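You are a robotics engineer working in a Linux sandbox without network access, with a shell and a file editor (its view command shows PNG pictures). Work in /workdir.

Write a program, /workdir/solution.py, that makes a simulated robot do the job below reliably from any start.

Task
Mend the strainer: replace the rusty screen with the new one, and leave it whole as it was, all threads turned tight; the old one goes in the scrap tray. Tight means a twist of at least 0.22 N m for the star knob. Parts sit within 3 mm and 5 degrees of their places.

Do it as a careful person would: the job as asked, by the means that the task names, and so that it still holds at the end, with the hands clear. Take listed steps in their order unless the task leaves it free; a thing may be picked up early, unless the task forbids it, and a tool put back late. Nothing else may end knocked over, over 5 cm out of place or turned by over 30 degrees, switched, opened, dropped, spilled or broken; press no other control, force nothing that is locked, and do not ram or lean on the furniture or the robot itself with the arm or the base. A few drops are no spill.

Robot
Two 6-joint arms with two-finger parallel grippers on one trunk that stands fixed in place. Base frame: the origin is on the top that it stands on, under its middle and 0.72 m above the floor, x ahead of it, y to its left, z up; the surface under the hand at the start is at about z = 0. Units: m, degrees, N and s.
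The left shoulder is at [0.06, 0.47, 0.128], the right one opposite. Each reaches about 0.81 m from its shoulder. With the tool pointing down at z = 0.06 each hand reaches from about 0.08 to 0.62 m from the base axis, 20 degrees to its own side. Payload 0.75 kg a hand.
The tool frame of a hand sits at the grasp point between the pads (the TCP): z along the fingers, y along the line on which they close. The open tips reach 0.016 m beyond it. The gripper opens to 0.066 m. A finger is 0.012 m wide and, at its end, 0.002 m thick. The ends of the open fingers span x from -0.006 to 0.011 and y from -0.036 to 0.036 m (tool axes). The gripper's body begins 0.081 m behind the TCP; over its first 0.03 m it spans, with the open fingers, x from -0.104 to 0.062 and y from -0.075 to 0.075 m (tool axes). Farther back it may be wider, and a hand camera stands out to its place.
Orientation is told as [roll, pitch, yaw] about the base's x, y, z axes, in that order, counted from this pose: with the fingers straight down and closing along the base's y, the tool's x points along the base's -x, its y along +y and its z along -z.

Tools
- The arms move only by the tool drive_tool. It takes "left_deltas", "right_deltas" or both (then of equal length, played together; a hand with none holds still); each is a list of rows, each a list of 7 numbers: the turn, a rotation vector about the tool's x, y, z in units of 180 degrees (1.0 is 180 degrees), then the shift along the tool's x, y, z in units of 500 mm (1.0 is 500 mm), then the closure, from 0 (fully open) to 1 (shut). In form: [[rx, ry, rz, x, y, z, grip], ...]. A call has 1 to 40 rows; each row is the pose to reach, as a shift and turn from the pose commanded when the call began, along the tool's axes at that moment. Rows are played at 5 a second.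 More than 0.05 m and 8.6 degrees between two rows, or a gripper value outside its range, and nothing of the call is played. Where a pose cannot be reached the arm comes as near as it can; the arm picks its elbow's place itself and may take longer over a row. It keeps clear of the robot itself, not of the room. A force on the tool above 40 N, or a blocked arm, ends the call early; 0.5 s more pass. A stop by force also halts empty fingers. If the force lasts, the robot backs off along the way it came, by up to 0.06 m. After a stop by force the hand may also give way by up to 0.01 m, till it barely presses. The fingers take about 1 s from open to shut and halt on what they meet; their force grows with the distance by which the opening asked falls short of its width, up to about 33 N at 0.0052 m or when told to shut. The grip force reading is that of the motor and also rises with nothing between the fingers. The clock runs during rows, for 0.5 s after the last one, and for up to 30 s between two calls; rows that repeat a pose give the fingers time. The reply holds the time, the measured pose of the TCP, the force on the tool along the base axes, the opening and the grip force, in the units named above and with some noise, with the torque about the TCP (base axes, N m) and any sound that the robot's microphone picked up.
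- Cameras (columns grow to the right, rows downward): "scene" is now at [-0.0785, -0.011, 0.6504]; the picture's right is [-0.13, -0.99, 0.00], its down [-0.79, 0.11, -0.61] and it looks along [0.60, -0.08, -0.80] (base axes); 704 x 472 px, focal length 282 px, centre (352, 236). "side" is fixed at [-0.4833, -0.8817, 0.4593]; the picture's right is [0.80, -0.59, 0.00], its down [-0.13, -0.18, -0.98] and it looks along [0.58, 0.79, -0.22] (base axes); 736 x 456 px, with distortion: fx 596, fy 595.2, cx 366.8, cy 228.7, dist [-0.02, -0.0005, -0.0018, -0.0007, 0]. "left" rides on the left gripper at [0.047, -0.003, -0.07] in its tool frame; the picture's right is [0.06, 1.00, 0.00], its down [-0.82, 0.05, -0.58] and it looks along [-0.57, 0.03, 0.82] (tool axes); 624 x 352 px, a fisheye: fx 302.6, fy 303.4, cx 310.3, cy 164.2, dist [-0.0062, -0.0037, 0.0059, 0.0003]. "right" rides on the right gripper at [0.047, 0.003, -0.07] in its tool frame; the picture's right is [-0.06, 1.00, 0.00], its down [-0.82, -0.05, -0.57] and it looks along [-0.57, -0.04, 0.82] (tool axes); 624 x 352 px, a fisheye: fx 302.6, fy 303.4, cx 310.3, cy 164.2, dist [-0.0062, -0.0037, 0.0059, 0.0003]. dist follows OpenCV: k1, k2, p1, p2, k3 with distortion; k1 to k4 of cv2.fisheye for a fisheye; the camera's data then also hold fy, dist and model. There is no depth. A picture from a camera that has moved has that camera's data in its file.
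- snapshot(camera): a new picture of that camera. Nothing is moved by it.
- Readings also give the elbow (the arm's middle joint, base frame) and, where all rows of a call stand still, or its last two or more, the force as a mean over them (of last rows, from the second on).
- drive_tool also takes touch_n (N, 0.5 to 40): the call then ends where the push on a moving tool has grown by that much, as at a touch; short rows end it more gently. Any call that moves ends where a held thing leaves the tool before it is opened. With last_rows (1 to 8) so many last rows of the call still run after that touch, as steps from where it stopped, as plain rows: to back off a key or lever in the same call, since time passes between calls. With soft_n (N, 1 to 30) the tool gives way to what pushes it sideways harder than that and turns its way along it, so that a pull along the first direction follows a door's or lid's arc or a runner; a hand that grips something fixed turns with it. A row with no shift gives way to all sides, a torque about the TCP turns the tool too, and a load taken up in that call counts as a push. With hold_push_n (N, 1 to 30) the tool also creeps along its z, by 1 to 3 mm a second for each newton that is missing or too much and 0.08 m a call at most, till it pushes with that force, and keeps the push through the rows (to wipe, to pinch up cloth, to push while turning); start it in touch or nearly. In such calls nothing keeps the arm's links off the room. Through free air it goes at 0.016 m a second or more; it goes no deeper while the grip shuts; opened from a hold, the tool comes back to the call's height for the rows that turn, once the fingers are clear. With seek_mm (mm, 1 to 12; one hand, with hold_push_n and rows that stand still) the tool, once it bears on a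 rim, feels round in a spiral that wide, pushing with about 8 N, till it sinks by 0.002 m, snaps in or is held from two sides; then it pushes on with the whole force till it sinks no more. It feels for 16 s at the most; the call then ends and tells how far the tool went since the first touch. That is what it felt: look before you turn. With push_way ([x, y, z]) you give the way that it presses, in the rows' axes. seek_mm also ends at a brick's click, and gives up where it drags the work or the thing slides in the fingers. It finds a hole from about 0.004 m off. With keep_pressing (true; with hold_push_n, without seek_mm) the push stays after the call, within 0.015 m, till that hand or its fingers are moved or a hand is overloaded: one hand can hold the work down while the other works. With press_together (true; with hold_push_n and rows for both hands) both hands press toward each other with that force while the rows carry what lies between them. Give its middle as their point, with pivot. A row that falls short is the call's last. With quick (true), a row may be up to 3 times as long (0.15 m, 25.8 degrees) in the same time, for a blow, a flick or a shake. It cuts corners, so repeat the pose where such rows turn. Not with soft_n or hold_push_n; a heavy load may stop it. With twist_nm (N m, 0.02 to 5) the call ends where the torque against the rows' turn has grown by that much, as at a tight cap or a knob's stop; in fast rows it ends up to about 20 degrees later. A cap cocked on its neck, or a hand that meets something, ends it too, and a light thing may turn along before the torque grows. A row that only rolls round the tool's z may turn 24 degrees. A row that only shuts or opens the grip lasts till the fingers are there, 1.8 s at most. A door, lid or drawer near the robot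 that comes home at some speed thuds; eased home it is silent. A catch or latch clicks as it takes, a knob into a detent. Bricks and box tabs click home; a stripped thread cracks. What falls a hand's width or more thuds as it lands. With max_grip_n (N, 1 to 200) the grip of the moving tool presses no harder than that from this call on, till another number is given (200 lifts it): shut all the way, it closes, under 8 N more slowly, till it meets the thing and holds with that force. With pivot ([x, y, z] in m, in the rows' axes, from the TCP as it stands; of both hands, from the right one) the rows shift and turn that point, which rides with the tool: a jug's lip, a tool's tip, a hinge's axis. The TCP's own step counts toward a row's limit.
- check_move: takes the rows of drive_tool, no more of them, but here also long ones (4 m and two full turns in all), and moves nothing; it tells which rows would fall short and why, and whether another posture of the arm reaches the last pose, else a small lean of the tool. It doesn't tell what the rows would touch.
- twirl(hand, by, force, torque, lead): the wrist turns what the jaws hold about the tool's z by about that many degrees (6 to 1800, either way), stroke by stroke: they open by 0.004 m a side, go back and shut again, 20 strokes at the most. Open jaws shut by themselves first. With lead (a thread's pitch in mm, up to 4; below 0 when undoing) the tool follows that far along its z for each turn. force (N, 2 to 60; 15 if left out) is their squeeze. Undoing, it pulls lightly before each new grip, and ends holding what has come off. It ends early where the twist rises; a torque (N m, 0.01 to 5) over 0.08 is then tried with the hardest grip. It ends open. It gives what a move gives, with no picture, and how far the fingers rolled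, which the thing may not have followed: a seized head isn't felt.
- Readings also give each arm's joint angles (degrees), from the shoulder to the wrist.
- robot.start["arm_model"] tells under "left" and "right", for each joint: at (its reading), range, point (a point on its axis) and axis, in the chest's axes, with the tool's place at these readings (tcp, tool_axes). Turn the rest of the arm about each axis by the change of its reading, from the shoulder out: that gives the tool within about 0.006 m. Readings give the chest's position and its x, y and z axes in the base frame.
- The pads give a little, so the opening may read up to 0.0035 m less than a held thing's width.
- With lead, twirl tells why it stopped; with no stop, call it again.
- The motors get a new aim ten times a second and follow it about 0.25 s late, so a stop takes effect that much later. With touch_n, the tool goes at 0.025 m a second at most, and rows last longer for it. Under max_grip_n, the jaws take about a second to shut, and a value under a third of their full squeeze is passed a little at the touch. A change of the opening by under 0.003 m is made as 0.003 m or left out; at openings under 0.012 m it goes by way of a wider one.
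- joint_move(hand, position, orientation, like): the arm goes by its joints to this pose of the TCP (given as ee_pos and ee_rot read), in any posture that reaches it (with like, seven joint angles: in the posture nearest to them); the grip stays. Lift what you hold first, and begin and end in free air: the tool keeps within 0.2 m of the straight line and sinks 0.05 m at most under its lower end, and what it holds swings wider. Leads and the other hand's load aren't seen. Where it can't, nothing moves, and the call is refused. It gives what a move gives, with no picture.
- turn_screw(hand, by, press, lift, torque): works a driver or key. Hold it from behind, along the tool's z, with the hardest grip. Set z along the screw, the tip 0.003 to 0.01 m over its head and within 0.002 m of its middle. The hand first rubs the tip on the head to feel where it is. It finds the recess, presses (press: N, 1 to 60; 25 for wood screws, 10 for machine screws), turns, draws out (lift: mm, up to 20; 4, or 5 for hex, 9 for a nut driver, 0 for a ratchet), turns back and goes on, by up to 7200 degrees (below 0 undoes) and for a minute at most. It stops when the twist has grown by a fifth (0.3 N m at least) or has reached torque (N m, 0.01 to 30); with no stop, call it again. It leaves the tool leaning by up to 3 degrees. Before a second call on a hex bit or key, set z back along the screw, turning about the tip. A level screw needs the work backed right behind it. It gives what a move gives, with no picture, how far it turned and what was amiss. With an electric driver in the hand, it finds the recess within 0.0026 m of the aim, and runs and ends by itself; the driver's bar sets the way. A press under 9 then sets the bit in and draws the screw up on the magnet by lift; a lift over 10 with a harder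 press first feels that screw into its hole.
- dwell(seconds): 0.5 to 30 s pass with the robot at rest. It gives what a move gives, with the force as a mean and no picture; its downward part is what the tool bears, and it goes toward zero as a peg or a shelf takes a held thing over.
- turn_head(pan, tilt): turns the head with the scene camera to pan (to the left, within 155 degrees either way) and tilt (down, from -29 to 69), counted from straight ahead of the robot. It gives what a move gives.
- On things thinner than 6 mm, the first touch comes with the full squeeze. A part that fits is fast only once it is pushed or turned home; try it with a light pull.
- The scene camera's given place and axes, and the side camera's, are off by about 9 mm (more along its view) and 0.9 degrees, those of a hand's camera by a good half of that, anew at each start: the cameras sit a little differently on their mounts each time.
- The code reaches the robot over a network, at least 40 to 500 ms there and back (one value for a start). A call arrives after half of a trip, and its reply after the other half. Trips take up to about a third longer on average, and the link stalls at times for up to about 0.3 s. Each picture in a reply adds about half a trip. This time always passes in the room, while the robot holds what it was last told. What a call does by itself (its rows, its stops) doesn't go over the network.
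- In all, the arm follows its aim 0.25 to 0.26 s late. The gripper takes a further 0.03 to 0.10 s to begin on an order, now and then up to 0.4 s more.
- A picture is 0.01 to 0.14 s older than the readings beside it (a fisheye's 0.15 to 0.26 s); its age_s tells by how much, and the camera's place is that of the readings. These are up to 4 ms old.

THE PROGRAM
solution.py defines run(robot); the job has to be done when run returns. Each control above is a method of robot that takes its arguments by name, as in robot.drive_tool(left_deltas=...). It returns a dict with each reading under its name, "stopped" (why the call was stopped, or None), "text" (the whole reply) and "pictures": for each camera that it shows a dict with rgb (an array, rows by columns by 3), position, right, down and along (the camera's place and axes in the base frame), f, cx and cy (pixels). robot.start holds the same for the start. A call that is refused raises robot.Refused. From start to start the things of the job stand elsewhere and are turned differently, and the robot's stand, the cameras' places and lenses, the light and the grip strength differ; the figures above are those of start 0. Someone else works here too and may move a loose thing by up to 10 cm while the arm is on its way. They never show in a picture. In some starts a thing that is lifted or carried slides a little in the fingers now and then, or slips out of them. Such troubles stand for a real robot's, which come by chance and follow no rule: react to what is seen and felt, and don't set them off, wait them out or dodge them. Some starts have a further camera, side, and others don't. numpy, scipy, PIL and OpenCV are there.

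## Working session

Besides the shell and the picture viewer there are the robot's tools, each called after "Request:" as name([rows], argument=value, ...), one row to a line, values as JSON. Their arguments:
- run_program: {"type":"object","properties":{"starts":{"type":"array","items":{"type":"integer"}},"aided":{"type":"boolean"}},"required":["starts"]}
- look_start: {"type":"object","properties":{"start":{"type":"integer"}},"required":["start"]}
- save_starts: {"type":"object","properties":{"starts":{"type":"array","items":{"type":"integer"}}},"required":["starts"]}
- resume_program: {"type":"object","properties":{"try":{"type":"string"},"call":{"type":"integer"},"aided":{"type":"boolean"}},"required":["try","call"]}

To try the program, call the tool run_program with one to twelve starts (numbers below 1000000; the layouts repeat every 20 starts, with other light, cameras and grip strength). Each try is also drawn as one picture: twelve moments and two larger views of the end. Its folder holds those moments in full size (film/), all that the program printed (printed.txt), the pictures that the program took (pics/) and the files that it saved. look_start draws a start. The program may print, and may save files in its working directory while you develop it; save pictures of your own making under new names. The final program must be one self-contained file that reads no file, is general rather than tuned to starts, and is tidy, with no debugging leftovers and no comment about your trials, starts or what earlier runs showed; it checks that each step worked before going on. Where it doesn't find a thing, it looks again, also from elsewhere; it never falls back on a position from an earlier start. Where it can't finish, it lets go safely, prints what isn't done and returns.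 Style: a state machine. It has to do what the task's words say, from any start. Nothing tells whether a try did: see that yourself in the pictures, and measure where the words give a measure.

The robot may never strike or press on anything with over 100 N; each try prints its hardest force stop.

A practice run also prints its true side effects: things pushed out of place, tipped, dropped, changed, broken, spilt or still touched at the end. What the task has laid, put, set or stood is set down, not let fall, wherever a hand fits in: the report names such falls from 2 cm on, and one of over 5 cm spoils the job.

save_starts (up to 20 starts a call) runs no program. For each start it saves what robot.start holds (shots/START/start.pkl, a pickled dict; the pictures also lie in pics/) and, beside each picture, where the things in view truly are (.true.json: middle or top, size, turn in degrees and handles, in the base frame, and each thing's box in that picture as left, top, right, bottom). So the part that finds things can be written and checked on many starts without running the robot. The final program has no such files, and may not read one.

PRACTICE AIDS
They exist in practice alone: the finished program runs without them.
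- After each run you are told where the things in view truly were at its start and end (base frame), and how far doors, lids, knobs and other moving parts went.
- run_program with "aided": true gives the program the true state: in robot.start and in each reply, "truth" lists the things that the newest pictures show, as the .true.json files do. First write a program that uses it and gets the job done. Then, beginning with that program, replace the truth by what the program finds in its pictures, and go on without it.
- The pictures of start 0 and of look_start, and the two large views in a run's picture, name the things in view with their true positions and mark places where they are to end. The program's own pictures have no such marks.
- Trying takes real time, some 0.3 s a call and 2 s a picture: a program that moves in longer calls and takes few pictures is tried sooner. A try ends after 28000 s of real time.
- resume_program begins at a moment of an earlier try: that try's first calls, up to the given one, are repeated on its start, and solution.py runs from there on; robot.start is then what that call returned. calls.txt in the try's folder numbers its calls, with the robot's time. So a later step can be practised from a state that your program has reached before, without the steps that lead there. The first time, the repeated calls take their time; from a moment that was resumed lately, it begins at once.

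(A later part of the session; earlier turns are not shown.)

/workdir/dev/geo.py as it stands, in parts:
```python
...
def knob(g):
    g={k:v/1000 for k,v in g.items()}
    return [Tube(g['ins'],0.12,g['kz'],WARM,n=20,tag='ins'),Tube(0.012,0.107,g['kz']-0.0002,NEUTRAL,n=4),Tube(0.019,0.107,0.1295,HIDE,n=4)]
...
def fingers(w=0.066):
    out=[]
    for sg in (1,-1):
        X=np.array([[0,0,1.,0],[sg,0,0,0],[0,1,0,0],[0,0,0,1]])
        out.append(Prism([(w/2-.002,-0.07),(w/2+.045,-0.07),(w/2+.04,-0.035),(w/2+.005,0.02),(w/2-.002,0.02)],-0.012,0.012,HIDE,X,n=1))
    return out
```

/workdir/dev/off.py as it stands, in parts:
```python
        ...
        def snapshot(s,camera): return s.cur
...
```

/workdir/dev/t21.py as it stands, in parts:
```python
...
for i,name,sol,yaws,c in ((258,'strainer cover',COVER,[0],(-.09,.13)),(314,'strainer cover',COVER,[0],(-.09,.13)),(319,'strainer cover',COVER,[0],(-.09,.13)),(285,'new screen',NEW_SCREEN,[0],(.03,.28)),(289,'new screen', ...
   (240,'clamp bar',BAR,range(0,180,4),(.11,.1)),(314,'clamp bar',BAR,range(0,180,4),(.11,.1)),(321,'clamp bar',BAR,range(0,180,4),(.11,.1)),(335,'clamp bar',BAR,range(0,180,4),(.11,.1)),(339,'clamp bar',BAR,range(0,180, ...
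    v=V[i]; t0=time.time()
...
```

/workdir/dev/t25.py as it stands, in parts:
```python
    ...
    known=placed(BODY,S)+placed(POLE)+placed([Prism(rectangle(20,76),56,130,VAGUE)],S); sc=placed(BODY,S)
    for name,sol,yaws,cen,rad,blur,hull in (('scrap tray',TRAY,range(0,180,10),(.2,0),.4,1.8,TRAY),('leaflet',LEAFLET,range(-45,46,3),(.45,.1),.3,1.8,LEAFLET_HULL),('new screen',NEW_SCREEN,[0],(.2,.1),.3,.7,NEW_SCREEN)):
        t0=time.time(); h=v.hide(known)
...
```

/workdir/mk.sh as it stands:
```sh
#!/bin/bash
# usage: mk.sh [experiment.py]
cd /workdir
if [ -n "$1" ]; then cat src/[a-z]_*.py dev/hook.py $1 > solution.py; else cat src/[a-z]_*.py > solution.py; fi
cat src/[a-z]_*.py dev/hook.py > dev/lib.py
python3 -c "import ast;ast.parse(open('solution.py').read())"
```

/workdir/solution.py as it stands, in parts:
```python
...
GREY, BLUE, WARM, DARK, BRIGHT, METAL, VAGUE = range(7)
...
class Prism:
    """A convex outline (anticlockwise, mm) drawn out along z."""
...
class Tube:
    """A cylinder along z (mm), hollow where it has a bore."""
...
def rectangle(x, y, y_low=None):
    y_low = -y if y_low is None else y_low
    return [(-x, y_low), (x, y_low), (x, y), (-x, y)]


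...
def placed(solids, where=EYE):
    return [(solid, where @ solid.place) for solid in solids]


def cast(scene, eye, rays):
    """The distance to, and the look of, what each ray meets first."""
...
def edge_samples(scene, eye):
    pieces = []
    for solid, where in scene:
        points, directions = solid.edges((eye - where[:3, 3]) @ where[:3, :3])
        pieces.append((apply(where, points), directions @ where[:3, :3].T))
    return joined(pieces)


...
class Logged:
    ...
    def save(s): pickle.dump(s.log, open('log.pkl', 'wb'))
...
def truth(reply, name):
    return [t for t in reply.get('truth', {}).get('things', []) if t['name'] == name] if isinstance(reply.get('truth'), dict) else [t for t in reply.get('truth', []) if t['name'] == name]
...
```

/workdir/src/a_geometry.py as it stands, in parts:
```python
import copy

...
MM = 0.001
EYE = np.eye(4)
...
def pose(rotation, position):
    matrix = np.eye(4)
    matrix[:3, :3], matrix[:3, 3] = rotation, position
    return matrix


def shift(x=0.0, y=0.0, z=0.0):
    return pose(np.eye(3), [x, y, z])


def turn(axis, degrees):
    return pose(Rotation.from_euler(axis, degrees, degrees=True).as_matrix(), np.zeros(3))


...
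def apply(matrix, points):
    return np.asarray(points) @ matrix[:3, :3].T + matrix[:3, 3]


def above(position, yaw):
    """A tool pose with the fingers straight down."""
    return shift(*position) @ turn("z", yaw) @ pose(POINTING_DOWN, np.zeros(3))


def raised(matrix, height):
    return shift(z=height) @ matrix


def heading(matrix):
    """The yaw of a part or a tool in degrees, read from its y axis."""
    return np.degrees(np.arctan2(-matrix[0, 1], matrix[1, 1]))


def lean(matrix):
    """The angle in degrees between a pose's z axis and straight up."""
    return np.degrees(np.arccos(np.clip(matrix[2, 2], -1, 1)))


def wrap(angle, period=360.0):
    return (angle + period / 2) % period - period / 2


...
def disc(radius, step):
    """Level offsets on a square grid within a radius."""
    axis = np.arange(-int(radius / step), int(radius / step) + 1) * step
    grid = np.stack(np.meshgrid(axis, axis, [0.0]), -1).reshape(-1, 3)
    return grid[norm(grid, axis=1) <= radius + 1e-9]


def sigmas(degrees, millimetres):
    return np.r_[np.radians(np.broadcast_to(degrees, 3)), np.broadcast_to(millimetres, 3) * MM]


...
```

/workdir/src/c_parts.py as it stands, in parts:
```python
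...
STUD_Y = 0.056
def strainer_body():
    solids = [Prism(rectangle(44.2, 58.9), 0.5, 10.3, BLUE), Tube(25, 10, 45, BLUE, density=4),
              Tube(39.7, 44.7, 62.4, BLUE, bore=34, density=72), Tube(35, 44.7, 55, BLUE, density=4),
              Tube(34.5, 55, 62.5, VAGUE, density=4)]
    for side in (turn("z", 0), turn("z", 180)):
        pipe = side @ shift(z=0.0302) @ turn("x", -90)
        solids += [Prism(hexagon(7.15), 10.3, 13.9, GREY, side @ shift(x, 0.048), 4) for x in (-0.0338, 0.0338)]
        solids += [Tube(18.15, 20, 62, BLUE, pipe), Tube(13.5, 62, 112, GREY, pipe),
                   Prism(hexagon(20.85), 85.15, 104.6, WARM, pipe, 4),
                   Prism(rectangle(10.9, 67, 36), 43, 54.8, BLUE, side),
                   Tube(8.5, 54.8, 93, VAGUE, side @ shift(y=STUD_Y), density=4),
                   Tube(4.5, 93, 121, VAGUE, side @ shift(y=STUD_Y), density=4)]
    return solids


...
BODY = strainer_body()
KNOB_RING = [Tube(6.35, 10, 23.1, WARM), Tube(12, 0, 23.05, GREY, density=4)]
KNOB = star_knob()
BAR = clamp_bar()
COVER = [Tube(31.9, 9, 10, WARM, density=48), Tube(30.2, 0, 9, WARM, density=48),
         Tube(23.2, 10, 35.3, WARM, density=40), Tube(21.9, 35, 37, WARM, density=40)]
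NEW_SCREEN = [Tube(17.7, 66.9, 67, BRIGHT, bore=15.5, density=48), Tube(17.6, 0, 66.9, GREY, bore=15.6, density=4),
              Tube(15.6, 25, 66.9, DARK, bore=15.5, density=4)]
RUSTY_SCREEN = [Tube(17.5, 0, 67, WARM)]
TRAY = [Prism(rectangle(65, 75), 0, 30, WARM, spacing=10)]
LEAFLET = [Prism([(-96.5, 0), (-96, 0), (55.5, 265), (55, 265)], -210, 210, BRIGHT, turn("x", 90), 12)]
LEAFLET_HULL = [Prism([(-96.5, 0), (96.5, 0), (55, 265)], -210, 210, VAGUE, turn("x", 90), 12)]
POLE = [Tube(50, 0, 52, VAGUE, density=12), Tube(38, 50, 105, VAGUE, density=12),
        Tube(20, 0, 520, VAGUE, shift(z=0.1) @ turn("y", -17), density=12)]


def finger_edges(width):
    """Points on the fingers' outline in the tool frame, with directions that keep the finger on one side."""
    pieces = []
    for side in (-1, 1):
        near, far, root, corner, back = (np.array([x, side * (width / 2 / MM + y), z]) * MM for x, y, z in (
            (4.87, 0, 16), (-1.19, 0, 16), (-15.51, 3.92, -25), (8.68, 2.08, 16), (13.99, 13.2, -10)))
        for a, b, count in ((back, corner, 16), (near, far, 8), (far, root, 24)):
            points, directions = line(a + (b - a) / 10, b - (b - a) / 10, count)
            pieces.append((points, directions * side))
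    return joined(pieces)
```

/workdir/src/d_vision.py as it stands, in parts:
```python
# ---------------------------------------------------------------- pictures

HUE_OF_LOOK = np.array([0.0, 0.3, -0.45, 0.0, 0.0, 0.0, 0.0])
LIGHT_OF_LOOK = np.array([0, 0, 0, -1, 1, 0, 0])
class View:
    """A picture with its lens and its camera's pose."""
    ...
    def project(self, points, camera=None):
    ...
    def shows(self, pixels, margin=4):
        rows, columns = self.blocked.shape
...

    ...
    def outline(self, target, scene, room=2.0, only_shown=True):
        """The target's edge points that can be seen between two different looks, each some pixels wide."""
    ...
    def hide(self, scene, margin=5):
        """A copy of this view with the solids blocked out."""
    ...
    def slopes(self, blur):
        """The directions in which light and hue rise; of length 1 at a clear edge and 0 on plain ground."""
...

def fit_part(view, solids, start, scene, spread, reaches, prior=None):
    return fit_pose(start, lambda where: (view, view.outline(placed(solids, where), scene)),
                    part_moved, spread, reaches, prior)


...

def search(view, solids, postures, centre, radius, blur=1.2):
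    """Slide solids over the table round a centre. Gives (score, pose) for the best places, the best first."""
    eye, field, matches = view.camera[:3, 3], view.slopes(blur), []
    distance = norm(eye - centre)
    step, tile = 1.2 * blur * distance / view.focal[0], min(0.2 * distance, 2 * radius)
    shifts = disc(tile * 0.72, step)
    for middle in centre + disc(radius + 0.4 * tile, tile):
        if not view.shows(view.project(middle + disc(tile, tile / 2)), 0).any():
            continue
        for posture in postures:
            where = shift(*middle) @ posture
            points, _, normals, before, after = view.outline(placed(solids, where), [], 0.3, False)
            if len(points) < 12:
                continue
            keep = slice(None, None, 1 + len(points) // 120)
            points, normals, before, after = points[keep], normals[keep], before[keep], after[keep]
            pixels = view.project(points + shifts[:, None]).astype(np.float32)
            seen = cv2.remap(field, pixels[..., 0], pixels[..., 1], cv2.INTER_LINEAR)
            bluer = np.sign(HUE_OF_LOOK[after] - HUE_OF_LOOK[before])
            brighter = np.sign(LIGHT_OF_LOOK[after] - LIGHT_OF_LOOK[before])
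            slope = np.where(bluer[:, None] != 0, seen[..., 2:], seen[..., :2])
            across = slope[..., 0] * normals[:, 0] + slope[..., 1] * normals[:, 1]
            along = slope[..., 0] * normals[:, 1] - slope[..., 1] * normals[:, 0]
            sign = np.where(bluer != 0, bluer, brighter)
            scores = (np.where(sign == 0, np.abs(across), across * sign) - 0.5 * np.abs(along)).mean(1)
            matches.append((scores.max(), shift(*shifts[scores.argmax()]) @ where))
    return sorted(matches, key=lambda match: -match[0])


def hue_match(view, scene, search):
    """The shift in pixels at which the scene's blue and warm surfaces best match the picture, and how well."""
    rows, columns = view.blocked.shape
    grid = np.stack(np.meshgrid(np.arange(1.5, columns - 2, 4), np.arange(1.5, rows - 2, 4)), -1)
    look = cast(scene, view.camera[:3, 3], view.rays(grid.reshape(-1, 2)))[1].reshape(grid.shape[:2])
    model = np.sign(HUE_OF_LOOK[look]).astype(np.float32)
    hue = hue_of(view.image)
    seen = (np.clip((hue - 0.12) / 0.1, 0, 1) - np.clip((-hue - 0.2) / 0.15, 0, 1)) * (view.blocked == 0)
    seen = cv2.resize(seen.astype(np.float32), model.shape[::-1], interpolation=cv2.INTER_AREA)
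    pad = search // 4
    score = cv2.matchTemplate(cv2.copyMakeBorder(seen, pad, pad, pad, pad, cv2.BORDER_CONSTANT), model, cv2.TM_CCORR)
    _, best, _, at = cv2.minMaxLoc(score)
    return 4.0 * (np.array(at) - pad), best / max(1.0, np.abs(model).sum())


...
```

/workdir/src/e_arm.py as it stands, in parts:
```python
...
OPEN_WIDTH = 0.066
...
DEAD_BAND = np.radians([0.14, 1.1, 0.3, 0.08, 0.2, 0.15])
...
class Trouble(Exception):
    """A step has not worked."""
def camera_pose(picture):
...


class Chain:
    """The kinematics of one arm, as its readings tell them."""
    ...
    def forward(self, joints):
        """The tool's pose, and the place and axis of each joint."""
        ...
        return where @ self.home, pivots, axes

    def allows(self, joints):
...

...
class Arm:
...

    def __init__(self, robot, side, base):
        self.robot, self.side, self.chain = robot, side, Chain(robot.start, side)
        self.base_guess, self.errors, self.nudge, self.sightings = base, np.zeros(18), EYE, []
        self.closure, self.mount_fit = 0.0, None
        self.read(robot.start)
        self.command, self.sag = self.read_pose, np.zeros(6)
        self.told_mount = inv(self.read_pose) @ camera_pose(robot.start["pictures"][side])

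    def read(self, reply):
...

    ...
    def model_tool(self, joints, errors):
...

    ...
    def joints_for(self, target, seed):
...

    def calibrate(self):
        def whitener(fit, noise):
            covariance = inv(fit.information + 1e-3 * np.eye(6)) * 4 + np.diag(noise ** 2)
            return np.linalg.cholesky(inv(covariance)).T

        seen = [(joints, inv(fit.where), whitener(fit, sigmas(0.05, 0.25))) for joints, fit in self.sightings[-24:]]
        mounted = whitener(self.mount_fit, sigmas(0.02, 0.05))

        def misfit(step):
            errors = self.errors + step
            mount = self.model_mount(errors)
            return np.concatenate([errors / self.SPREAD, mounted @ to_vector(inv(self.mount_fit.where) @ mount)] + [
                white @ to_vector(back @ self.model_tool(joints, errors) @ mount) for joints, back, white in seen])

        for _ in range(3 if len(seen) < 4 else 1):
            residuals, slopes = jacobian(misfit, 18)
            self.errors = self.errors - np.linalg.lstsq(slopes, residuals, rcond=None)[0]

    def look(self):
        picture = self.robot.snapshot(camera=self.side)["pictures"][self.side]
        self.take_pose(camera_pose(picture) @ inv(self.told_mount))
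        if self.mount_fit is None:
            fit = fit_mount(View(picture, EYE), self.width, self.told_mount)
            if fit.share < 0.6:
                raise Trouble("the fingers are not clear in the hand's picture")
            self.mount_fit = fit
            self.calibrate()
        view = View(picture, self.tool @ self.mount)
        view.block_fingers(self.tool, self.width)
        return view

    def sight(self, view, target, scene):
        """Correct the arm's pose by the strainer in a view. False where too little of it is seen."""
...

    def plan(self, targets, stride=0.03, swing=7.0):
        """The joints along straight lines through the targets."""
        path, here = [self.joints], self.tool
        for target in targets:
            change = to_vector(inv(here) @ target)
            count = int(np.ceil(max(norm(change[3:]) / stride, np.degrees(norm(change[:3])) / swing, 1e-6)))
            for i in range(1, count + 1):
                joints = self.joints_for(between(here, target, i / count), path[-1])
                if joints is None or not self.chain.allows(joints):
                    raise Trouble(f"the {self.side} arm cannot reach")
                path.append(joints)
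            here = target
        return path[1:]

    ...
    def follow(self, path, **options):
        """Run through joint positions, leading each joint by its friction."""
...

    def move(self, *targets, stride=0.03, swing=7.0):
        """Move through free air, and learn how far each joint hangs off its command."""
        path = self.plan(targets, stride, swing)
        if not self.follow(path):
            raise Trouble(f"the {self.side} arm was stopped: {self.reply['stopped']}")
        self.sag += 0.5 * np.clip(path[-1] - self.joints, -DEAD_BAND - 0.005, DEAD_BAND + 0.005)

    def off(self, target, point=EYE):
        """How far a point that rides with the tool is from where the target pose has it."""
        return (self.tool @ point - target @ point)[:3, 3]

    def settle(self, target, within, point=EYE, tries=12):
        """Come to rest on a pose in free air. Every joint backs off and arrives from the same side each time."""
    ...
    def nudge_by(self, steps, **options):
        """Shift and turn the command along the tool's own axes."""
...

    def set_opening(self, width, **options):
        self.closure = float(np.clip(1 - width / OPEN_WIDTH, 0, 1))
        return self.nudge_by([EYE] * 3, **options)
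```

```bash
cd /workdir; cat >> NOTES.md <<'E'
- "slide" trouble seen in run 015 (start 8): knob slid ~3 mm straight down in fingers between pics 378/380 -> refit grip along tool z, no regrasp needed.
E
python3 - <<'E'
p='/workdir/src/c_parts.py'; s=open(p).read()
s=s.replace('''              Tube(34.5, 55, 62.5, VAGUE, density=4)]''','''              Tube(31.5, 55, 56.5, VAGUE, density=4)]''')
a=s.index("LEAFLET_HULL ="); b=s.index("def finger_edges")
s=s[:a]+'''LEAFLET_HULL = [Prism([(-96.5, 0), (96.5, 0), (55, 265)], -210, 210, VAGUE, turn("x", 90), 12)]
ROBOT_FOOT = [Tube(50, 0, 52, VAGUE, density=12), Tube(38, 50, 105, VAGUE, density=12),
              Tube(20, 0, 520, VAGUE, shift(z=0.1) @ turn("y", -17), density=12)] + [
    Tube(radius, 0, height, VAGUE, shift(0.06, y), density=12)
    for y in (-0.47, 0.47) for radius, height in ((115, 25), (75, 180))]
PALM = edge_samples(placed([
    Prism(rectangle(30, 75), -125, -81, VAGUE, spacing=15), Prism(rectangle(25, 25), -100, -58, VAGUE, shift(0.05), 15),
    Prism(rectangle(83, 35), -125, -81, VAGUE, shift(-0.021), 15), Tube(45, -230, -125, VAGUE, density=12)]),
    np.ones(3))[0]


def hand_points(width):
    """Points on the outside of the gripper, in the tool frame."""
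    sections = [[(x, y, z) for x in xs for y in (0, thickness)] for xs, thickness, z in (
        ((-2, 9), 2.5, 16), ((-12, 16), 18, -18), ((-27, 28), 42, -58))]
    finger = np.vstack([np.linspace(a, b, 4).reshape(-1, 3) for a, b in zip(sections, sections[1:])]) * MM
    return np.vstack([PALM] + [(finger + [0, width / 2, 0]) * [1, side, 1] for side in (-1, 1)])


'''+s[b:]
open(p,'w').write(s)

p='/workdir/src/d_vision.py'; s=open(p).read()
s=s.replace('''def fit_part(view, solids, start, scene, spread, reaches, prior=None):
    return fit_pose(start, lambda where: (view, view.outline(placed(solids, where), scene)),
                    part_moved, spread, reaches, prior)''','''def fit_part(view, solids, start, scene, spread, reaches, prior=None, offset=EYE):
    return fit_pose(start, lambda where: (view, view.outline(placed(solids, where @ offset), scene)),
                    part_moved, spread, reaches, prior)''')
a=s.index("def search(view"); b=s.index("def hue_match")
s=s[:a]+'''def likeness(view, field, target, shifts):
    """How well the target's outline follows the picture's slopes after each of these shifts, up to 1."""
    points, _, normals, before, after = view.outline(target, [], 0.3, False)
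    if len(points) < 12:
        return np.zeros(len(shifts))
    keep = slice(None, None, 1 + len(points) // 120)
    points, normals, before, after = points[keep], normals[keep], before[keep], after[keep]
    pixels = view.project(points + shifts[:, None]).astype(np.float32)
    seen = cv2.remap(field, pixels[..., 0], pixels[..., 1], cv2.INTER_LINEAR)
    bluer = np.sign(HUE_OF_LOOK[after] - HUE_OF_LOOK[before])
    sign = np.where(bluer != 0, bluer, np.sign(LIGHT_OF_LOOK[after] - LIGHT_OF_LOOK[before]))
    slope = np.where(bluer[:, None] != 0, seen[..., 2:], seen[..., :2])
    across = slope[..., 0] * normals[:, 0] + slope[..., 1] * normals[:, 1]
    along = slope[..., 0] * normals[:, 1] - slope[..., 1] * normals[:, 0]
    return (np.where(sign == 0, np.abs(across), across * sign) - 0.5 * np.abs(along)).mean(1)


def search(view, solids, postures, centre, radius, blur):
    """Slide solids about on a level round a centre. Gives the best likeness and the pose that has it."""
    field, best = view.slopes(blur), (-1.0, EYE)
    distance = norm(view.camera[:3, 3] - centre)
    tile = min(0.2 * distance, 1.4 * radius)
    shifts = disc(tile * 0.72, 1.2 * blur * distance / view.focal[0])
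    for middle in centre + disc(radius + 0.35 * tile, tile):
        if view.shows(view.project(middle + disc(tile, tile / 2)), 0).any():
            for posture in postures:
                scores = likeness(view, field, placed(solids, shift(*middle) @ posture), shifts)
                if scores.max() > best[0]:
                    best = scores.max(), shift(*(middle + shifts[scores.argmax()])) @ posture
    return best


'''+s[b:]
open(p,'w').write(s)

p='/workdir/src/e_arm.py'; s=open(p).read()
s=s.replace('''    def __init__(self, robot, side, base):
        self.robot, self.side, self.chain = robot, side, Chain(robot.start, side)
        self.base_guess, self.errors, self.nudge, self.sightings = base, np.zeros(18), EYE, []''','''    def __init__(self, robot, side):
        self.robot, self.side, self.chain = robot, side, Chain(robot.start, side)
        self.base_guess, self.errors, self.nudge, self.sightings = EYE, np.zeros(18), EYE, []''')
s=s.replace('''    def calibrate(self):''','''    def posture(self, target):
        """The joints for a pose anywhere in reach, with the elbow still a little bent, or None."""
        joints = self.joints_for(target, self.joints)
        if joints is None:
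            return None
        joints[5] = wrap(joints[5], 2 * np.pi)
        return joints if self.chain.allows(joints) and joints[2] > np.radians(20) else None

    def calibrate(self):''')
s=s.replace("    def look(self):","    def picture(self):")
a=s.index("    def move(self, *targets"); b=s.index("    def off(self")
s=s[:a]+'''    def travel(self, path):
        """Run through free air, and learn how far each joint hangs off its command."""
        if not self.follow(path):
            raise Trouble(f"the {self.side} arm was stopped: {self.reply['stopped']}")
        self.sag += 0.5 * np.clip(path[-1] - self.joints, -DEAD_BAND - 0.005, DEAD_BAND + 0.005)

    def move(self, *targets, stride=0.03):
        self.travel(self.plan(targets, stride))

'''+s[b:]
s=s.replace("def plan(self, targets, stride=0.03, swing=7.0):","def plan(self, targets, stride):").replace("/ swing, 1e-6)))","/ 7, 1e-6)))")
s=s.replace('''    def set_opening(self, width, **options):
        self.closure = float(np.clip(1 - width / OPEN_WIDTH, 0, 1))
        return self.nudge_by([EYE] * 3, **options)
''','''    def set_opening(self, width, then=(), **options):
        """Open or shut the fingers, and go on with these steps once they are there."""
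        self.closure = float(np.clip(1 - width / OPEN_WIDTH, 0, 1))
        return self.nudge_by([EYE, EYE, *then], **options)
''')
open(p,'w').write(s)
E
cat > src/f_bench.py <<'E'
# ---------------------------------------------------------------- the bench

ON_A_LEVEL = sigmas([0.2, 0.2, 5], [5, 5, 0.4])


class Thing:
    """Something on the bench: how it looks, the room that it takes, and its pose while that is known."""

    def __init__(self, name, solids, hull, yaws, likeness_needed, blur=1.8):
        self.name, self.solids, self.marks, self.hull, self.place = name, solids, solids, hull, None
        self.postures = [turn("z", yaw) for yaw in yaws]
        self.likeness_needed, self.blur = likeness_needed, blur
        self.points = edge_samples(placed(hull), np.ones(3))[0]
        self.height, self.radius = self.points[:, 2].max(), norm(self.points[:, :2], axis=1).max()


class Part(Thing):
    """A part of the strainer. It is gripped along its x axis, and again after each turn by its period."""

    def fitted(self, seat, entry, grip_height, width, period=15):
        self.seat, self.entry, self.grip_height, self.width, self.period = seat, entry, grip_height, width, period
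        self.place, self.seated = seat, True
        return self

    def grasps(self, tilts):
        return [above((0, 0, self.grip_height - abs(tilt) / 6 * MM), 90 + yaw) @ turn("y", tilt)
                for yaw in range(0, 360, self.period) for tilt in tilts]

    def turned(self, place):
        return [place @ turn("z", yaw) for yaw in range(0, 360, 180 if self.period == 180 else 15)]


class Knob(Part):
    """A star knob. Its turns are counted in degrees from the thread's start."""

    PITCH, THREAD = 0.00125, 2160

    def __init__(self, name, y):
        super().__init__(name, KNOB, [Tube(18.5, 0, 22.9, VAGUE, density=12)], range(0, 60, 10), 0.35)
        self.fitted(shift(0, y, 0.107), 0.013, 0.0195, 0.031, 60)
        self.marks, self.turns, self.tight = KNOB_RING, self.THREAD, True

    @property
    def on_thread(self):
        return raised(self.seat, self.PITCH * (self.THREAD - np.clip(self.turns, 0, self.THREAD)) / 360)


class Bench:
    """All that is known of the bench, in the strainer's frame."""

    def __init__(self):
        screen = [Tube(17.8, 0, 67, VAGUE, density=12)]
        self.base, self.overview = EYE, None
        self.knobs = [Knob("left star knob", STUD_Y), Knob("right star knob", -STUD_Y)]
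        self.bar = Part("clamp bar", BAR, [Prism(rectangle(12.7, 72.2), 0, 14.2, VAGUE, spacing=12)],
                        range(0, 180, 5), 0.5).fitted(shift(z=0.093), 0.027, 0.019, 0.0246, 180)
        self.cover = Part("cover", COVER, [Tube(32.2, 0, 10.3, VAGUE, density=16), Tube(23.5, 10, 37, VAGUE, density=12)],
                          [0], 0.45).fitted(shift(z=0.056), 0.027, 0.034, 0.0463)
        self.old_screen = Part("rusty screen", RUSTY_SCREEN, screen, [0], 0.45).fitted(
            shift(z=0.016), 0.04, 0.066, 0.0342)
        self.new_screen = Part("new screen", NEW_SCREEN, screen, [0], 0.22, 0.8).fitted(
            shift(z=0.016), 0.04, 0.066, 0.0342)
        self.new_screen.place, self.new_screen.seated = None, False
        self.tray = Thing("scrap tray", TRAY, [Prism(rectangle(66, 76), 0, 31, VAGUE, spacing=20)], range(0, 180, 10), 0.4)
        self.leaflet = Thing("leaflet", LEAFLET, LEAFLET_HULL, range(-45, 46, 3), 0.35)
        self.things = [*self.knobs, self.bar, self.cover, self.old_screen, self.new_screen, self.tray, self.leaflet]

    def surroundings(self, *without):
        return placed(ROBOT_FOOT, self.base) + [
            piece for thing in self.things if thing.place is not None and thing not in without
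            for piece in placed(thing.hull, thing.place)]

    def scene(self, *without):
        return placed(BODY) + self.surroundings(*without)

    def landmarks(self):
        return placed(BODY) + [piece for knob in self.knobs if knob.tight for piece in placed(KNOB_RING, knob.seat)]

    def clearance(self, points, *without):
        return np.min([solid.distance(apply(inv(where), points)) for solid, where in self.scene(*without)], axis=0)

    def spot(self, view, thing, centre, radius, load=()):
        """The pose of a thing that lies anywhere within a radius, or None."""
        view = view.hide(self.scene(thing) + list(load))
        score, where = search(view, thing.solids, thing.postures, np.asarray(centre, float), radius, thing.blur)
        return where if score > thing.likeness_needed else None

    def confirm(self, view, thing, expected, load=()):
        """The exact pose of a thing that lies about where it is expected, or None."""
        postures = [pose(expected[:3, :3], np.zeros(3))]
        score, where = search(view.hide(load), thing.solids, postures, expected[:3, 3], 0.012, min(thing.blur, 1.4))
        fit = fit_part(view, thing.marks, where, self.scene(thing) + list(load), ON_A_LEVEL, (6, 4, 2, 2))
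        good = score > 0.6 * thing.likeness_needed and fit.agreeing >= 10 and fit.share > 0.45
        return fit.where if good else None

    def free_spots(self, part):
        """Poses on bare table for a part, away from everything else; those nearest to its seat first."""
        spots = disc(0.3, 0.02)
        spots = spots[(apply(inv(self.base), spots)[:, 0] > 0.02) & (self.clearance(spots + [0, 0, 0.01], part) > 0.06)]
        busy = norm(self.overview.slopes(1.5).reshape(*self.overview.blocked.shape, 2, 2), axis=3).max(2) > 0.6
        found = []
        for spot in spots[np.argsort(norm(spots - part.seat[:3, 3], axis=1))]:
            for yaw in (0, 90) if part.period == 180 else (0,):
                where = shift(*spot) @ turn("z", yaw)
                pixels = self.overview.project(apply(where, part.points * [1, 1, 0] + disc(0.03, 0.015)[:, None]))
                column, row = pixels.reshape(-1, 2).round().astype(int).T
                if (self.overview.shows(pixels).all() and not busy[row, column].any()
                        and self.clearance(apply(where, part.points), part).min() > 0.05):
                    yield where


E
cat > src/g_hand.py <<'E'
# ---------------------------------------------------------------- handling

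FINGERTIP = 0.016
CLUTTER_HEIGHT = 0.04
SLIDING = sigmas([0.3, 1.0, 0.3], [0.6, 0.2, 5])


class Hand(Arm):
    """An arm that knows the bench and what it holds."""

    def __init__(self, robot, side, bench):
        super().__init__(robot, side)
        self.bench, self.held, self.grip, self.parked = bench, None, EYE, False

    @property
    def shoulder(self):
        return apply(self.base(self.errors), self.chain.pivots[0])

    @property
    def load(self):
        return placed(self.held.hull, self.tool @ self.grip) if self.held else []

    def look(self):
        view = self.picture()
        self.sight(view, self.bench.landmarks(), self.bench.surroundings() + self.load)
        return view

    # -- getting about

    def riders(self, width=None):
        points = hand_points(self.width if width is None else width)
        return np.vstack([points, apply(self.grip, self.held.points)]) if self.held else points

    def room(self, path, *without, width=None):
        """How near the hand, its load and the forearm come to anything along a path."""
        base, riders, hand, forearm = self.nudge @ self.base(self.errors), self.riders(width), [], []
        for joints in path:
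            tool, pivots, _ = self.chain.forward(joints + self.errors[:6])
            hand.append(apply(base @ tool, riders))
            forearm.append(apply(base, np.linspace(pivots[2], pivots[4], 8)[2:]))
        return min(self.bench.clearance(np.vstack(hand), *without).min(),
                   self.bench.clearance(np.vstack(forearm), *without).min() - 0.035)

    def drawn_in(self, target, height):
        """The joints for a pose raised to a height, drawn toward the shoulder as far as the reach needs."""
        inward = (self.shoulder - target[:3, 3]) * [1, 1, 0]
        for share in np.arange(0, 0.3, 0.02):
            joints = self.posture(shift(*(share * inward)) @ raised(target, height - target[2, 3]))
            if joints is not None:
                return joints
        return None

    def route(self, target, margin):
        """The lowest way to a pose that keeps clear of everything, or None."""
        start, goal = self.tool, self.posture(target)
        if goal is None:
            return None
        needed = min(margin, self.room([self.joints]), self.room([goal])) - 2 * MM
        lowest = max(start[2, 3], target[2, 3])
        if norm((target - start)[:2, 3]) > 0.02:
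            lowest = max(lowest, CLUTTER_HEIGHT + start[2, 3] - apply(start, self.riders())[:, 2].min())
        over_strainer = [pose(where[:3, :3], [0.02, 0, 0]) for where in (start, target)]
        for height in np.arange(lowest, max(0.37, lowest + MM), 0.015):
            for via in ([], over_strainer):
                corners = [self.drawn_in(where, height) for where in (start, *via, target)]
                if all(corner is not None for corner in corners):
                    path = self.subdivided([self.joints, *corners, goal])
                    if self.room(path) >= needed:
                        return path
        return None

    def subdivided(self, corners):
        path = []
        for a, b in zip(corners, corners[1:]):
            length = norm((self.chain.forward(a)[0] - self.chain.forward(b)[0])[:3, 3])
            count = int(np.ceil(max(length / 0.025, np.degrees(np.abs(b - a).max()) / 7, 1)))
            path += list(np.linspace(a, b, count + 1)[1:]) + [b] * int(length > 0.02)
        return path

    def go(self, targets, margin=0.02):
        """Travel to the first of these poses to which there is a way."""
        for target in itertools.islice(targets, 8):
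            path = self.route(target, margin)
            if path is not None:
                self.parked = False
                self.travel(path)
                self.nudge = EYE
                return target
        raise Trouble(f"the {self.side} hand finds no free way")

    def ranked(self, targets, lift=0.0, least_room=0.004, without=(), width=None):
        """Those poses that the hand can take and rise from; the roomy and near ones first."""
        choices = []
        for target in targets:
            path = [self.posture(target)] + ([self.posture(raised(target, lift))] if lift else [])
            if all(joints is not None for joints in path):
                room = self.room(path, *without, width=width)
                if room > least_room:
                    effort = abs(path[0][5] - self.joints[5]) + max(0.0, abs(path[0][5]) - 2.2) * 4
                    choices.append((effort + (180 - lean(target)) / 4 - 300 * min(room - least_room, 0.016), target))
        return [target for _, target in sorted(choices, key=lambda choice: choice[0])]

    def viewpoints(self, point, ahead, depth, yaws=range(0, 360, 30), without=(), least_room=0.02):
        """Poses from which the camera has a free view of a point that lies so far ahead of the fingers and below."""
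        def sees(tool):
            eye = apply(tool @ self.mount, np.zeros(3))
            distance = norm(point - eye)
            return cast(self.bench.scene(*without), eye, (point - eye)[None] / distance)[0][0] > distance - 0.002

        tools = [above(point, yaw) @ shift(ahead, 0, -depth) for yaw in yaws]
        return self.ranked([tool for tool in tools if sees(tool)], least_room=least_room)

    def rest_pose(self):
        return self.base_guess @ above((0.2, 0.36 if self.side == "left" else -0.36, 0.33), 0)

    def park(self):
        if not self.parked:
            self.go([self.rest_pose()])
            self.parked = True

    def learn_errors(self):
        """Look at the strainer from several sides, until the arm knows where it truly is."""
        for turned in (0, 60, 150, 240, 120, 300, 30, 210):
            if len(self.sightings) >= 4:
                return
            depth, margin = (0.2, 0.045) if len(self.sightings) < 2 else (0.15, 0.025)
            sign = -1 if self.side == "left" else 1
            for yaw in sign * turned + np.array([0, 20, -20, 40, -40]):
                ahead = 0.03 + 0.045 * abs(np.sin(np.radians(yaw)))
                tools = self.ranked([above((0, 0, 0.04), yaw) @ shift(ahead, 0, -depth)], least_room=margin)
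                if tools:
                    self.go(tools, margin)
                    self.look()
                    break
        if len(self.sightings) < 3:
            raise Trouble(f"the {self.side} hand cannot make out the strainer")

    # -- holding

    def holds(self, part):
        return abs(self.width - part.width) < 0.0035

    def check_hold(self):
        if not self.holds(self.held):
            part, self.held = self.held, None
            part.place, part.seated = None, False
            raise Trouble(f"the {part.name} has slipped out")

    def regauge(self):
        """Find how far the held part has slid in the fingers. False where it does not look as it should."""
        part, view = self.held, self.look()
        tool = view.camera @ inv(self.mount)
        slides = np.arange(-6, 14, 0.5)[:, None] * MM * tool[:3, 2]
        scores = likeness(view, view.slopes(1.2), placed(part.marks, tool @ self.grip), slides)
        start = shift(*slides[scores.argmax()]) @ tool
        fit = fit_part(view, part.marks, start, self.bench.scene(), SLIDING, (4, 3, 2, 2), offset=self.grip)
        if fit.agreeing < 8 or fit.share < 0.5:
            return False
        self.grip = inv(tool) @ fit.where @ self.grip
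        return True

    def sink(self, target, stride):
        """Go down to a pose, pushing only lightly if something is in the way. Gives the height left."""
        aim = target
        for _ in range(2):
            if not self.follow(self.plan([aim], stride)):
                raise Trouble(f"the {self.side} hand met something: {self.reply['stopped']}")
            left = self.off(target)[2]
            if left < 1.5 * MM:
                break
            aim = raised(target, -min(left, 3 * MM))
        return left

    def rise(self, height, stride=0.008):
        tool = self.tool
        self.move(above(tool[:3, 3] + [0, 0, height], heading(tool)) if lean(tool) > 177 else raised(tool, height),
                  stride=stride)

    def reach_for(self, part, grasp):
        """Bring the open fingers down round a part."""
        over = part.height - part.grip_height + FINGERTIP + 0.014
        self.set_opening(min(part.width + 0.02, OPEN_WIDTH))
        self.go([raised(part.place @ grasp, over)])
        view = self.look()
        if not part.seated:
            found = self.bench.confirm(view, part, part.place)
            if found is None:
                raise Trouble(f"the {part.name} is not where it was")
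            part.place = found
        target = part.place @ grasp
        self.settle(raised(target, over), 0.8 * MM)
        if self.sink(target, 0.006) > 4 * MM:
            raise Trouble(f"the fingers do not get down beside the {part.name}")

    def pick_up(self, part, grasp):
        self.reach_for(part, grasp)
        self.set_opening(0, max_grip_n=200)
        if not self.holds(part):
            raise Trouble(f"the fingers missed the {part.name}")
        if not part.seated:
            view = self.picture()
            across = (self.tool[:3, 3] - part.place[:3, 3]) @ self.tool[:3, 1] * self.tool[:3, 1] * [1, 1, 0]
            fit = fit_part(view, part.marks, shift(*across) @ part.place, self.bench.scene(part), ON_A_LEVEL, (8, 4, 2, 2))
            if fit.agreeing < 8 or fit.share < 0.45:
                raise Trouble(f"the {part.name} does not look right in the fingers")
            part.place = fit.where
        self.lift(part)

    def lift(self, part):
        self.held, self.grip = part, inv(self.tool) @ part.place
        height = part.seat[2, 3] + part.entry + 0.012 - part.place[2, 3] if part.seated else 0.02
        part.place, part.seated = None, False
        self.rise(height, 0.005)
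        self.check_hold()

    def let_go(self):
        """Open the fingers and rise clear of the part, which stays where it is."""
        part, self.held = self.held, None
        part.place = self.tool @ self.grip
        self.set_opening(min(part.width + 0.02, OPEN_WIDTH))
        self.rise(apply(part.place, part.points)[:, 2].max() + FINGERTIP + 0.025 - self.tool[2, 3])

    def put_down(self, places, *without):
        """Set the held part down in the first of these places that the hand can get to."""
        part, width = self.held, self.held.width + 0.02
        hover = 0.015 + max([thing.height for thing in without], default=0)
        targets = (raised(tool, hover) for place in places for tool in self.ranked(
            [where @ inv(self.grip) for where in part.turned(place)], 0.07, 0.012, without, width)[:1])
        target = raised(self.go(targets), -hover)
        self.check_hold()
        self.follow(self.plan([raised(target, -3 * MM)], 0.004))
        self.check_hold()
        self.let_go()
        part.place = pose(turn("z", heading(part.place))[:3, :3], [*part.place[:2, 3], (target @ self.grip)[2, 3]])

    def put_aside(self):
        part = self.held
        self.put_down(place for place in self.bench.free_spots(part)
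                      if 0.2 < norm((place[:3, 3] - self.shoulder)[:2]) < 0.48)

    # -- fitting

    def insert(self, seat):
        """Lower the held part into its seat, feeling round for it where it does not go in at once."""
        part = self.held
        entry = part.seat[2, 3] + part.entry - seat[2, 3]
        tools = self.ranked([where @ inv(self.grip) for where in part.turned(seat)], entry + 0.025, -0.02)
        seat = raised(self.go(raised(tool, entry + 0.02) for tool in tools), -entry - 0.02) @ self.grip
        self.lower_into(seat, entry)

    def lower_into(self, seat, entry):
        part = self.held
        for dx, dy in [(0, 0), (0, 0), (1, 0), (-1, 0), (0, 1), (0, -1)]:
            self.check_hold()
            if not self.regauge():
                raise Trouble(f"the {part.name} has shifted in the fingers")
            target = shift(dx * MM, dy * MM) @ seat @ inv(self.grip)
            self.settle(raised(target, entry + 0.004), 0.3 * MM, self.grip)
            entered = entry < 0.01 or self.sink(raised(target, entry - 0.008), 0.002) < 4 * MM
            if entered:
                self.follow(self.plan([raised(target, -2 * MM)], 0.002))
                self.check_hold()
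                if self.off(seat @ inv(self.grip))[2] > 2.5 * MM:
                    self.regauge()
                if self.off(seat @ inv(self.grip))[2] < 3 * MM:
                    return
            self.move(raised(seat @ inv(self.grip), entry + 0.012), stride=0.005)
        raise Trouble(f"the {part.name} does not go into its seat")

    # -- turning

    def sweep(self, point):
        """The lowest and highest yaw between which the hand is free to roll over a point."""
        joints = self.posture(above(point, heading(self.tool)))
        if joints is None:
            joints = self.posture(above(point, heading(self.tool) + 180))
        if joints is None:
            raise Trouble(f"the {self.side} hand cannot reach the knob")
        middle = np.r_[joints[:5], 0]
        way = np.sign(self.chain.forward(middle)[2][5, 2])
        rolls = np.arange(-165, 166, 5)
        free = [self.room([np.r_[joints[:5], way * np.radians(roll)]], *self.bench.knobs, self.bench.bar,
                          self.bench.cover, width=0.05) > 0.015 for roll in rolls]
        runs = [list(run) for is_free, run in itertools.groupby(zip(rolls, free), lambda pair: pair[1]) if is_free]
        run = max(runs, key=len, default=[])
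        if len(run) < 28:
            raise Trouble("there is no room to turn the knob")
        yaw = heading(self.model_tool(middle, self.errors))
        return yaw + run[0][0], yaw + run[-1][0]

    def centre_on(self, target):
        for _ in range(3):
            if norm(self.off(target) * [1, 1, 0.5]) > 1.2 * MM:
                self.move(target)


def rolled(degrees, step):
    """Steps that roll the tool anticlockwise, as seen from above."""
    count = int(np.ceil(abs(degrees) / step))
    return [turn("z", -degrees * i / count) for i in range(1, count + 1)]


E
cat > src/h_job.py <<'E'
# ---------------------------------------------------------------- the job

HEAD_POSES = [(5, 62), (-15, 56), (25, 56), (5, 48), (5, 69)]
TIGHT_TWIST = 0.36


class Job:
    """The steps of the job. Each may be begun again after trouble, and raises Trouble unless it has worked."""

    def __init__(self, robot):
        self.robot, self.bench, self.head = robot, Bench(), None
        self.hands = [Hand(robot, side, self.bench) for side in ("left", "right")]
        self.hand = self.hands[0]

    def use(self, hand):
        for other in self.hands:
            if other is not hand:
                other.park()
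        self.hand = hand
        hand.learn_errors()
        return hand

    def nearest_hands(self, *points):
        return sorted(self.hands, key=lambda hand: max(norm((point - hand.shoulder)[:2]) for point in points))

    # -- finding things

    def overviews(self):
        for hand in self.hands:
            hand.park()
        for head in HEAD_POSES:
            if head != self.head:
                self.robot.turn_head(pan=head[0], tilt=head[1])
                self.robot.dwell(seconds=0.5)
                self.head = head
            picture = self.robot.snapshot(camera="scene")["pictures"]["scene"]
            yield View(picture, self.bench.base @ camera_pose(picture))

    def survey(self):
        bench = self.bench
        for hand in self.hands:
            if not hand.parked:
                hand.move(raised(hand.tool, max(0.0, 0.33 - hand.tool[2, 3])), hand.rest_pose())
                hand.parked = True
        if bench.overview is None:
            self.find_strainer()
        for thing in (bench.tray, bench.leaflet, bench.new_screen):
            if thing.place is None:
                self.hunt(thing)

    def find_strainer(self):
        for view in self.overviews():
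            score, where = search(view, BODY, [turn("z", yaw) for yaw in range(-90, 90, 15)],
                                  np.array([0.25, 0, 0]), 0.3, 1.8)
            fit = fit_part(view, BODY, where, [], sigmas([0.01, 0.01, 10], [10, 10, 0.01]), (5, 3, 2, 2))
            if score > 0.3 and fit.share > 0.35:
                self.bench.base, self.bench.overview = inv(fit.where), view
                view.camera = self.bench.base @ view.camera
                for hand in self.hands:
                    hand.base_guess = self.bench.base
                return
        raise Trouble("the strainer is not to be seen")

    def hunt(self, thing):
        """Look all over the bench for a thing: from the head first, then with the hands."""
        bench = self.bench
        thing.place = None
        for view in itertools.islice(self.overviews(), 5 if thing is bench.leaflet else 2):
            thing.place = bench.spot(view, thing, (0.2, 0, 0) if thing is bench.leaflet else (0.05, 0, 0), 0.42)
            if thing.place is not None:
                return
        for centre in disc(0.23, 0.16):
            hand = self.use(self.nearest_hands(centre)[0])
            tools = hand.viewpoints(centre + [0, 0, 0.13], 0.04, 0.12)
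            if tools:
                hand.go(tools)
                thing.place = bench.spot(hand.look(), thing, centre, 0.15)
                if thing.place is not None:
                    return
        raise Trouble(f"the {thing.name} is not to be found")

    def locate(self, thing, *goals):
        """Make sure from close by where a loose thing is."""
        for attempt in range(4):
            if thing.place is None:
                self.hunt(thing)
            hand = self.use(self.nearest_hands(thing.place[:3, 3], *goals)[0])
            hand.set_opening(OPEN_WIDTH)
            tools = hand.viewpoints(apply(thing.place, [0, 0, thing.height]), 0.05, 0.1, without=[thing])
            hand.go(tools[attempt % max(1, len(tools)):])
            view = hand.look()
            found = self.bench.confirm(view, thing, thing.place)
            if found is not None:
                thing.place = found
                return
            thing.place = self.bench.spot(view, thing, thing.place[:3, 3] * [1, 1, 0], 0.13)
        raise Trouble(f"the {thing.name} cannot be made out")

    # -- moving parts

    def take(self, part, goal, tilts=(0,)):
        """Pick a part up with a hand that can bring it to a goal."""
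        if not part.seated:
            self.locate(part, goal)
        for hand in self.nearest_hands(part.place[:3, 3], goal):
            tools = hand.ranked([part.place @ grasp for grasp in part.grasps(tilts)], part.entry + 0.015, 0.003,
                                [part], part.width + 0.02)
            if tools:
                self.use(hand).pick_up(part, inv(part.place) @ tools[0])
                return hand
        raise Trouble(f"there is no way to grip the {part.name}")

    def set_aside(self, hand):
        part = hand.held
        hand.put_aside()
        found = self.bench.confirm(hand.look(), part, part.place)
        if found is None:
            raise Trouble(f"the {part.name} is not where it was put")
        part.place = found

    def remove(self, part):
        if part.seated:
            self.set_aside(self.take(part, part.seat[:3, 3]))
        else:
            self.locate(part)

    def scrap(self):
        bench = self.bench
        self.locate(bench.tray)
        hand = self.take(bench.old_screen, bench.tray.place[:3, 3], (0, -12, 12, -24, 24))
        hand.put_down([raised(bench.tray.place, 0.004)], bench.tray)

    def fit(self, part):
        hand = self.take(part, part.seat[:3, 3])
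        hand.insert(part.seat)
        hand.let_go()
        part.place, part.seated = part.seat, True

    # -- the knobs

    def grasp_knob(self, knob, undo):
        """Bring the open fingers round a knob on its stud. Gives the hand, its yaw and the length of its strokes."""
        hand = self.use(self.nearest_hands(knob.seat[:3, 3])[0])
        hand.set_opening(OPEN_WIDTH)
        top = apply(knob.on_thread, [0, 0, knob.height])
        hand.go(hand.viewpoints(top, 0.01, 0.05, without=[knob]))
        _, where = search(hand.look(), KNOB, [turn("z", yaw) for yaw in range(0, 60, 5)], knob.on_thread[:3, 3],
                          0.002, 1.8)
        low, high = hand.sweep(apply(knob.on_thread, [0, 0, knob.grip_height]))
        flat = heading(where) + 90
        yaw = low + (flat - low) % 60 if undo else high - (high - flat) % 60
        knob.place = knob.on_thread @ turn("z", yaw - 90)
        hand.reach_for(knob, above((0, 0, knob.grip_height), 90))
        return hand, yaw, (high - yaw if undo else yaw - low - 20) // 60 * 60

    def unscrew(self, knob):
        if not knob.seated:
            return self.locate(knob)
        hand, yaw, stroke = self.grasp_knob(knob, undo=True)
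        knob.tight = False
        while True:
            hand.centre_on(above(apply(knob.on_thread, [0, 0, knob.grip_height]), yaw))
            hand.set_opening(0, rolled(stroke, 20), max_grip_n=200)
            if hand.reply["stopped"] or not hand.holds(knob):
                raise Trouble(f"the {knob.name} does not turn")
            knob.turns -= stroke
            knob.place = knob.on_thread @ turn("z", heading(hand.tool) - 90)
            if knob.turns < 360 and not self.caught(hand):
                break
            if knob.turns < -1500:
                knob.turns = 0
                raise Trouble(f"the {knob.name} does not come off")
            hand.set_opening(0.048, rolled(-stroke, 22))
        knob.place = raised(knob.place, hand.tool[2, 3] - knob.grip_height - knob.place[2, 3])
        hand.lift(knob)
        self.set_aside(hand)

    @staticmethod
    def caught(hand):
        """Pull lightly at the knob in the fingers, to feel whether the thread holds it."""
        height = hand.tool[2, 3]
        hand.nudge_by([shift(z=-0.007), shift(z=-0.014)])
        if hand.tool[2, 3] - height > 3 * MM:
            return False
        hand.nudge_by([shift(z=0.012)])
        return True

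    def start_thread(self, knob):
        hand = self.take(knob, knob.seat[:3, 3])
        knob.turns = 0
        seat = knob.on_thread
        low, high = hand.sweep(apply(seat, [0, 0, knob.grip_height]))
        entry, stroke = knob.seat[2, 3] + knob.entry - seat[2, 3], (high - low - 20) // 60 * 60
        seat = seat @ turn("z", high - heading(inv(hand.grip)))
        hand.go([raised(seat @ inv(hand.grip), entry + 0.02)])
        for _ in range(3):
            hand.lower_into(seat, entry)
            hand.nudge_by(rolled(-stroke, 10))
            hand.check_hold()
            if self.caught(hand):
                hand.held, knob.place, knob.seated, knob.turns = None, seat, True, stroke
                hand.set_opening(0.048, rolled(stroke, 22))
                return hand, high, stroke
            hand.rise(0.012)
            hand.nudge_by(rolled(stroke, 22))
        raise Trouble(f"the {knob.name} does not catch its thread")

    def screw_on(self, knob):
        hand, yaw, stroke = self.grasp_knob(knob, undo=False) if knob.seated else self.start_thread(knob)
        free_twists = []
        while True:
            hand.centre_on(above(apply(knob.on_thread, [0, 0, knob.grip_height]), yaw))
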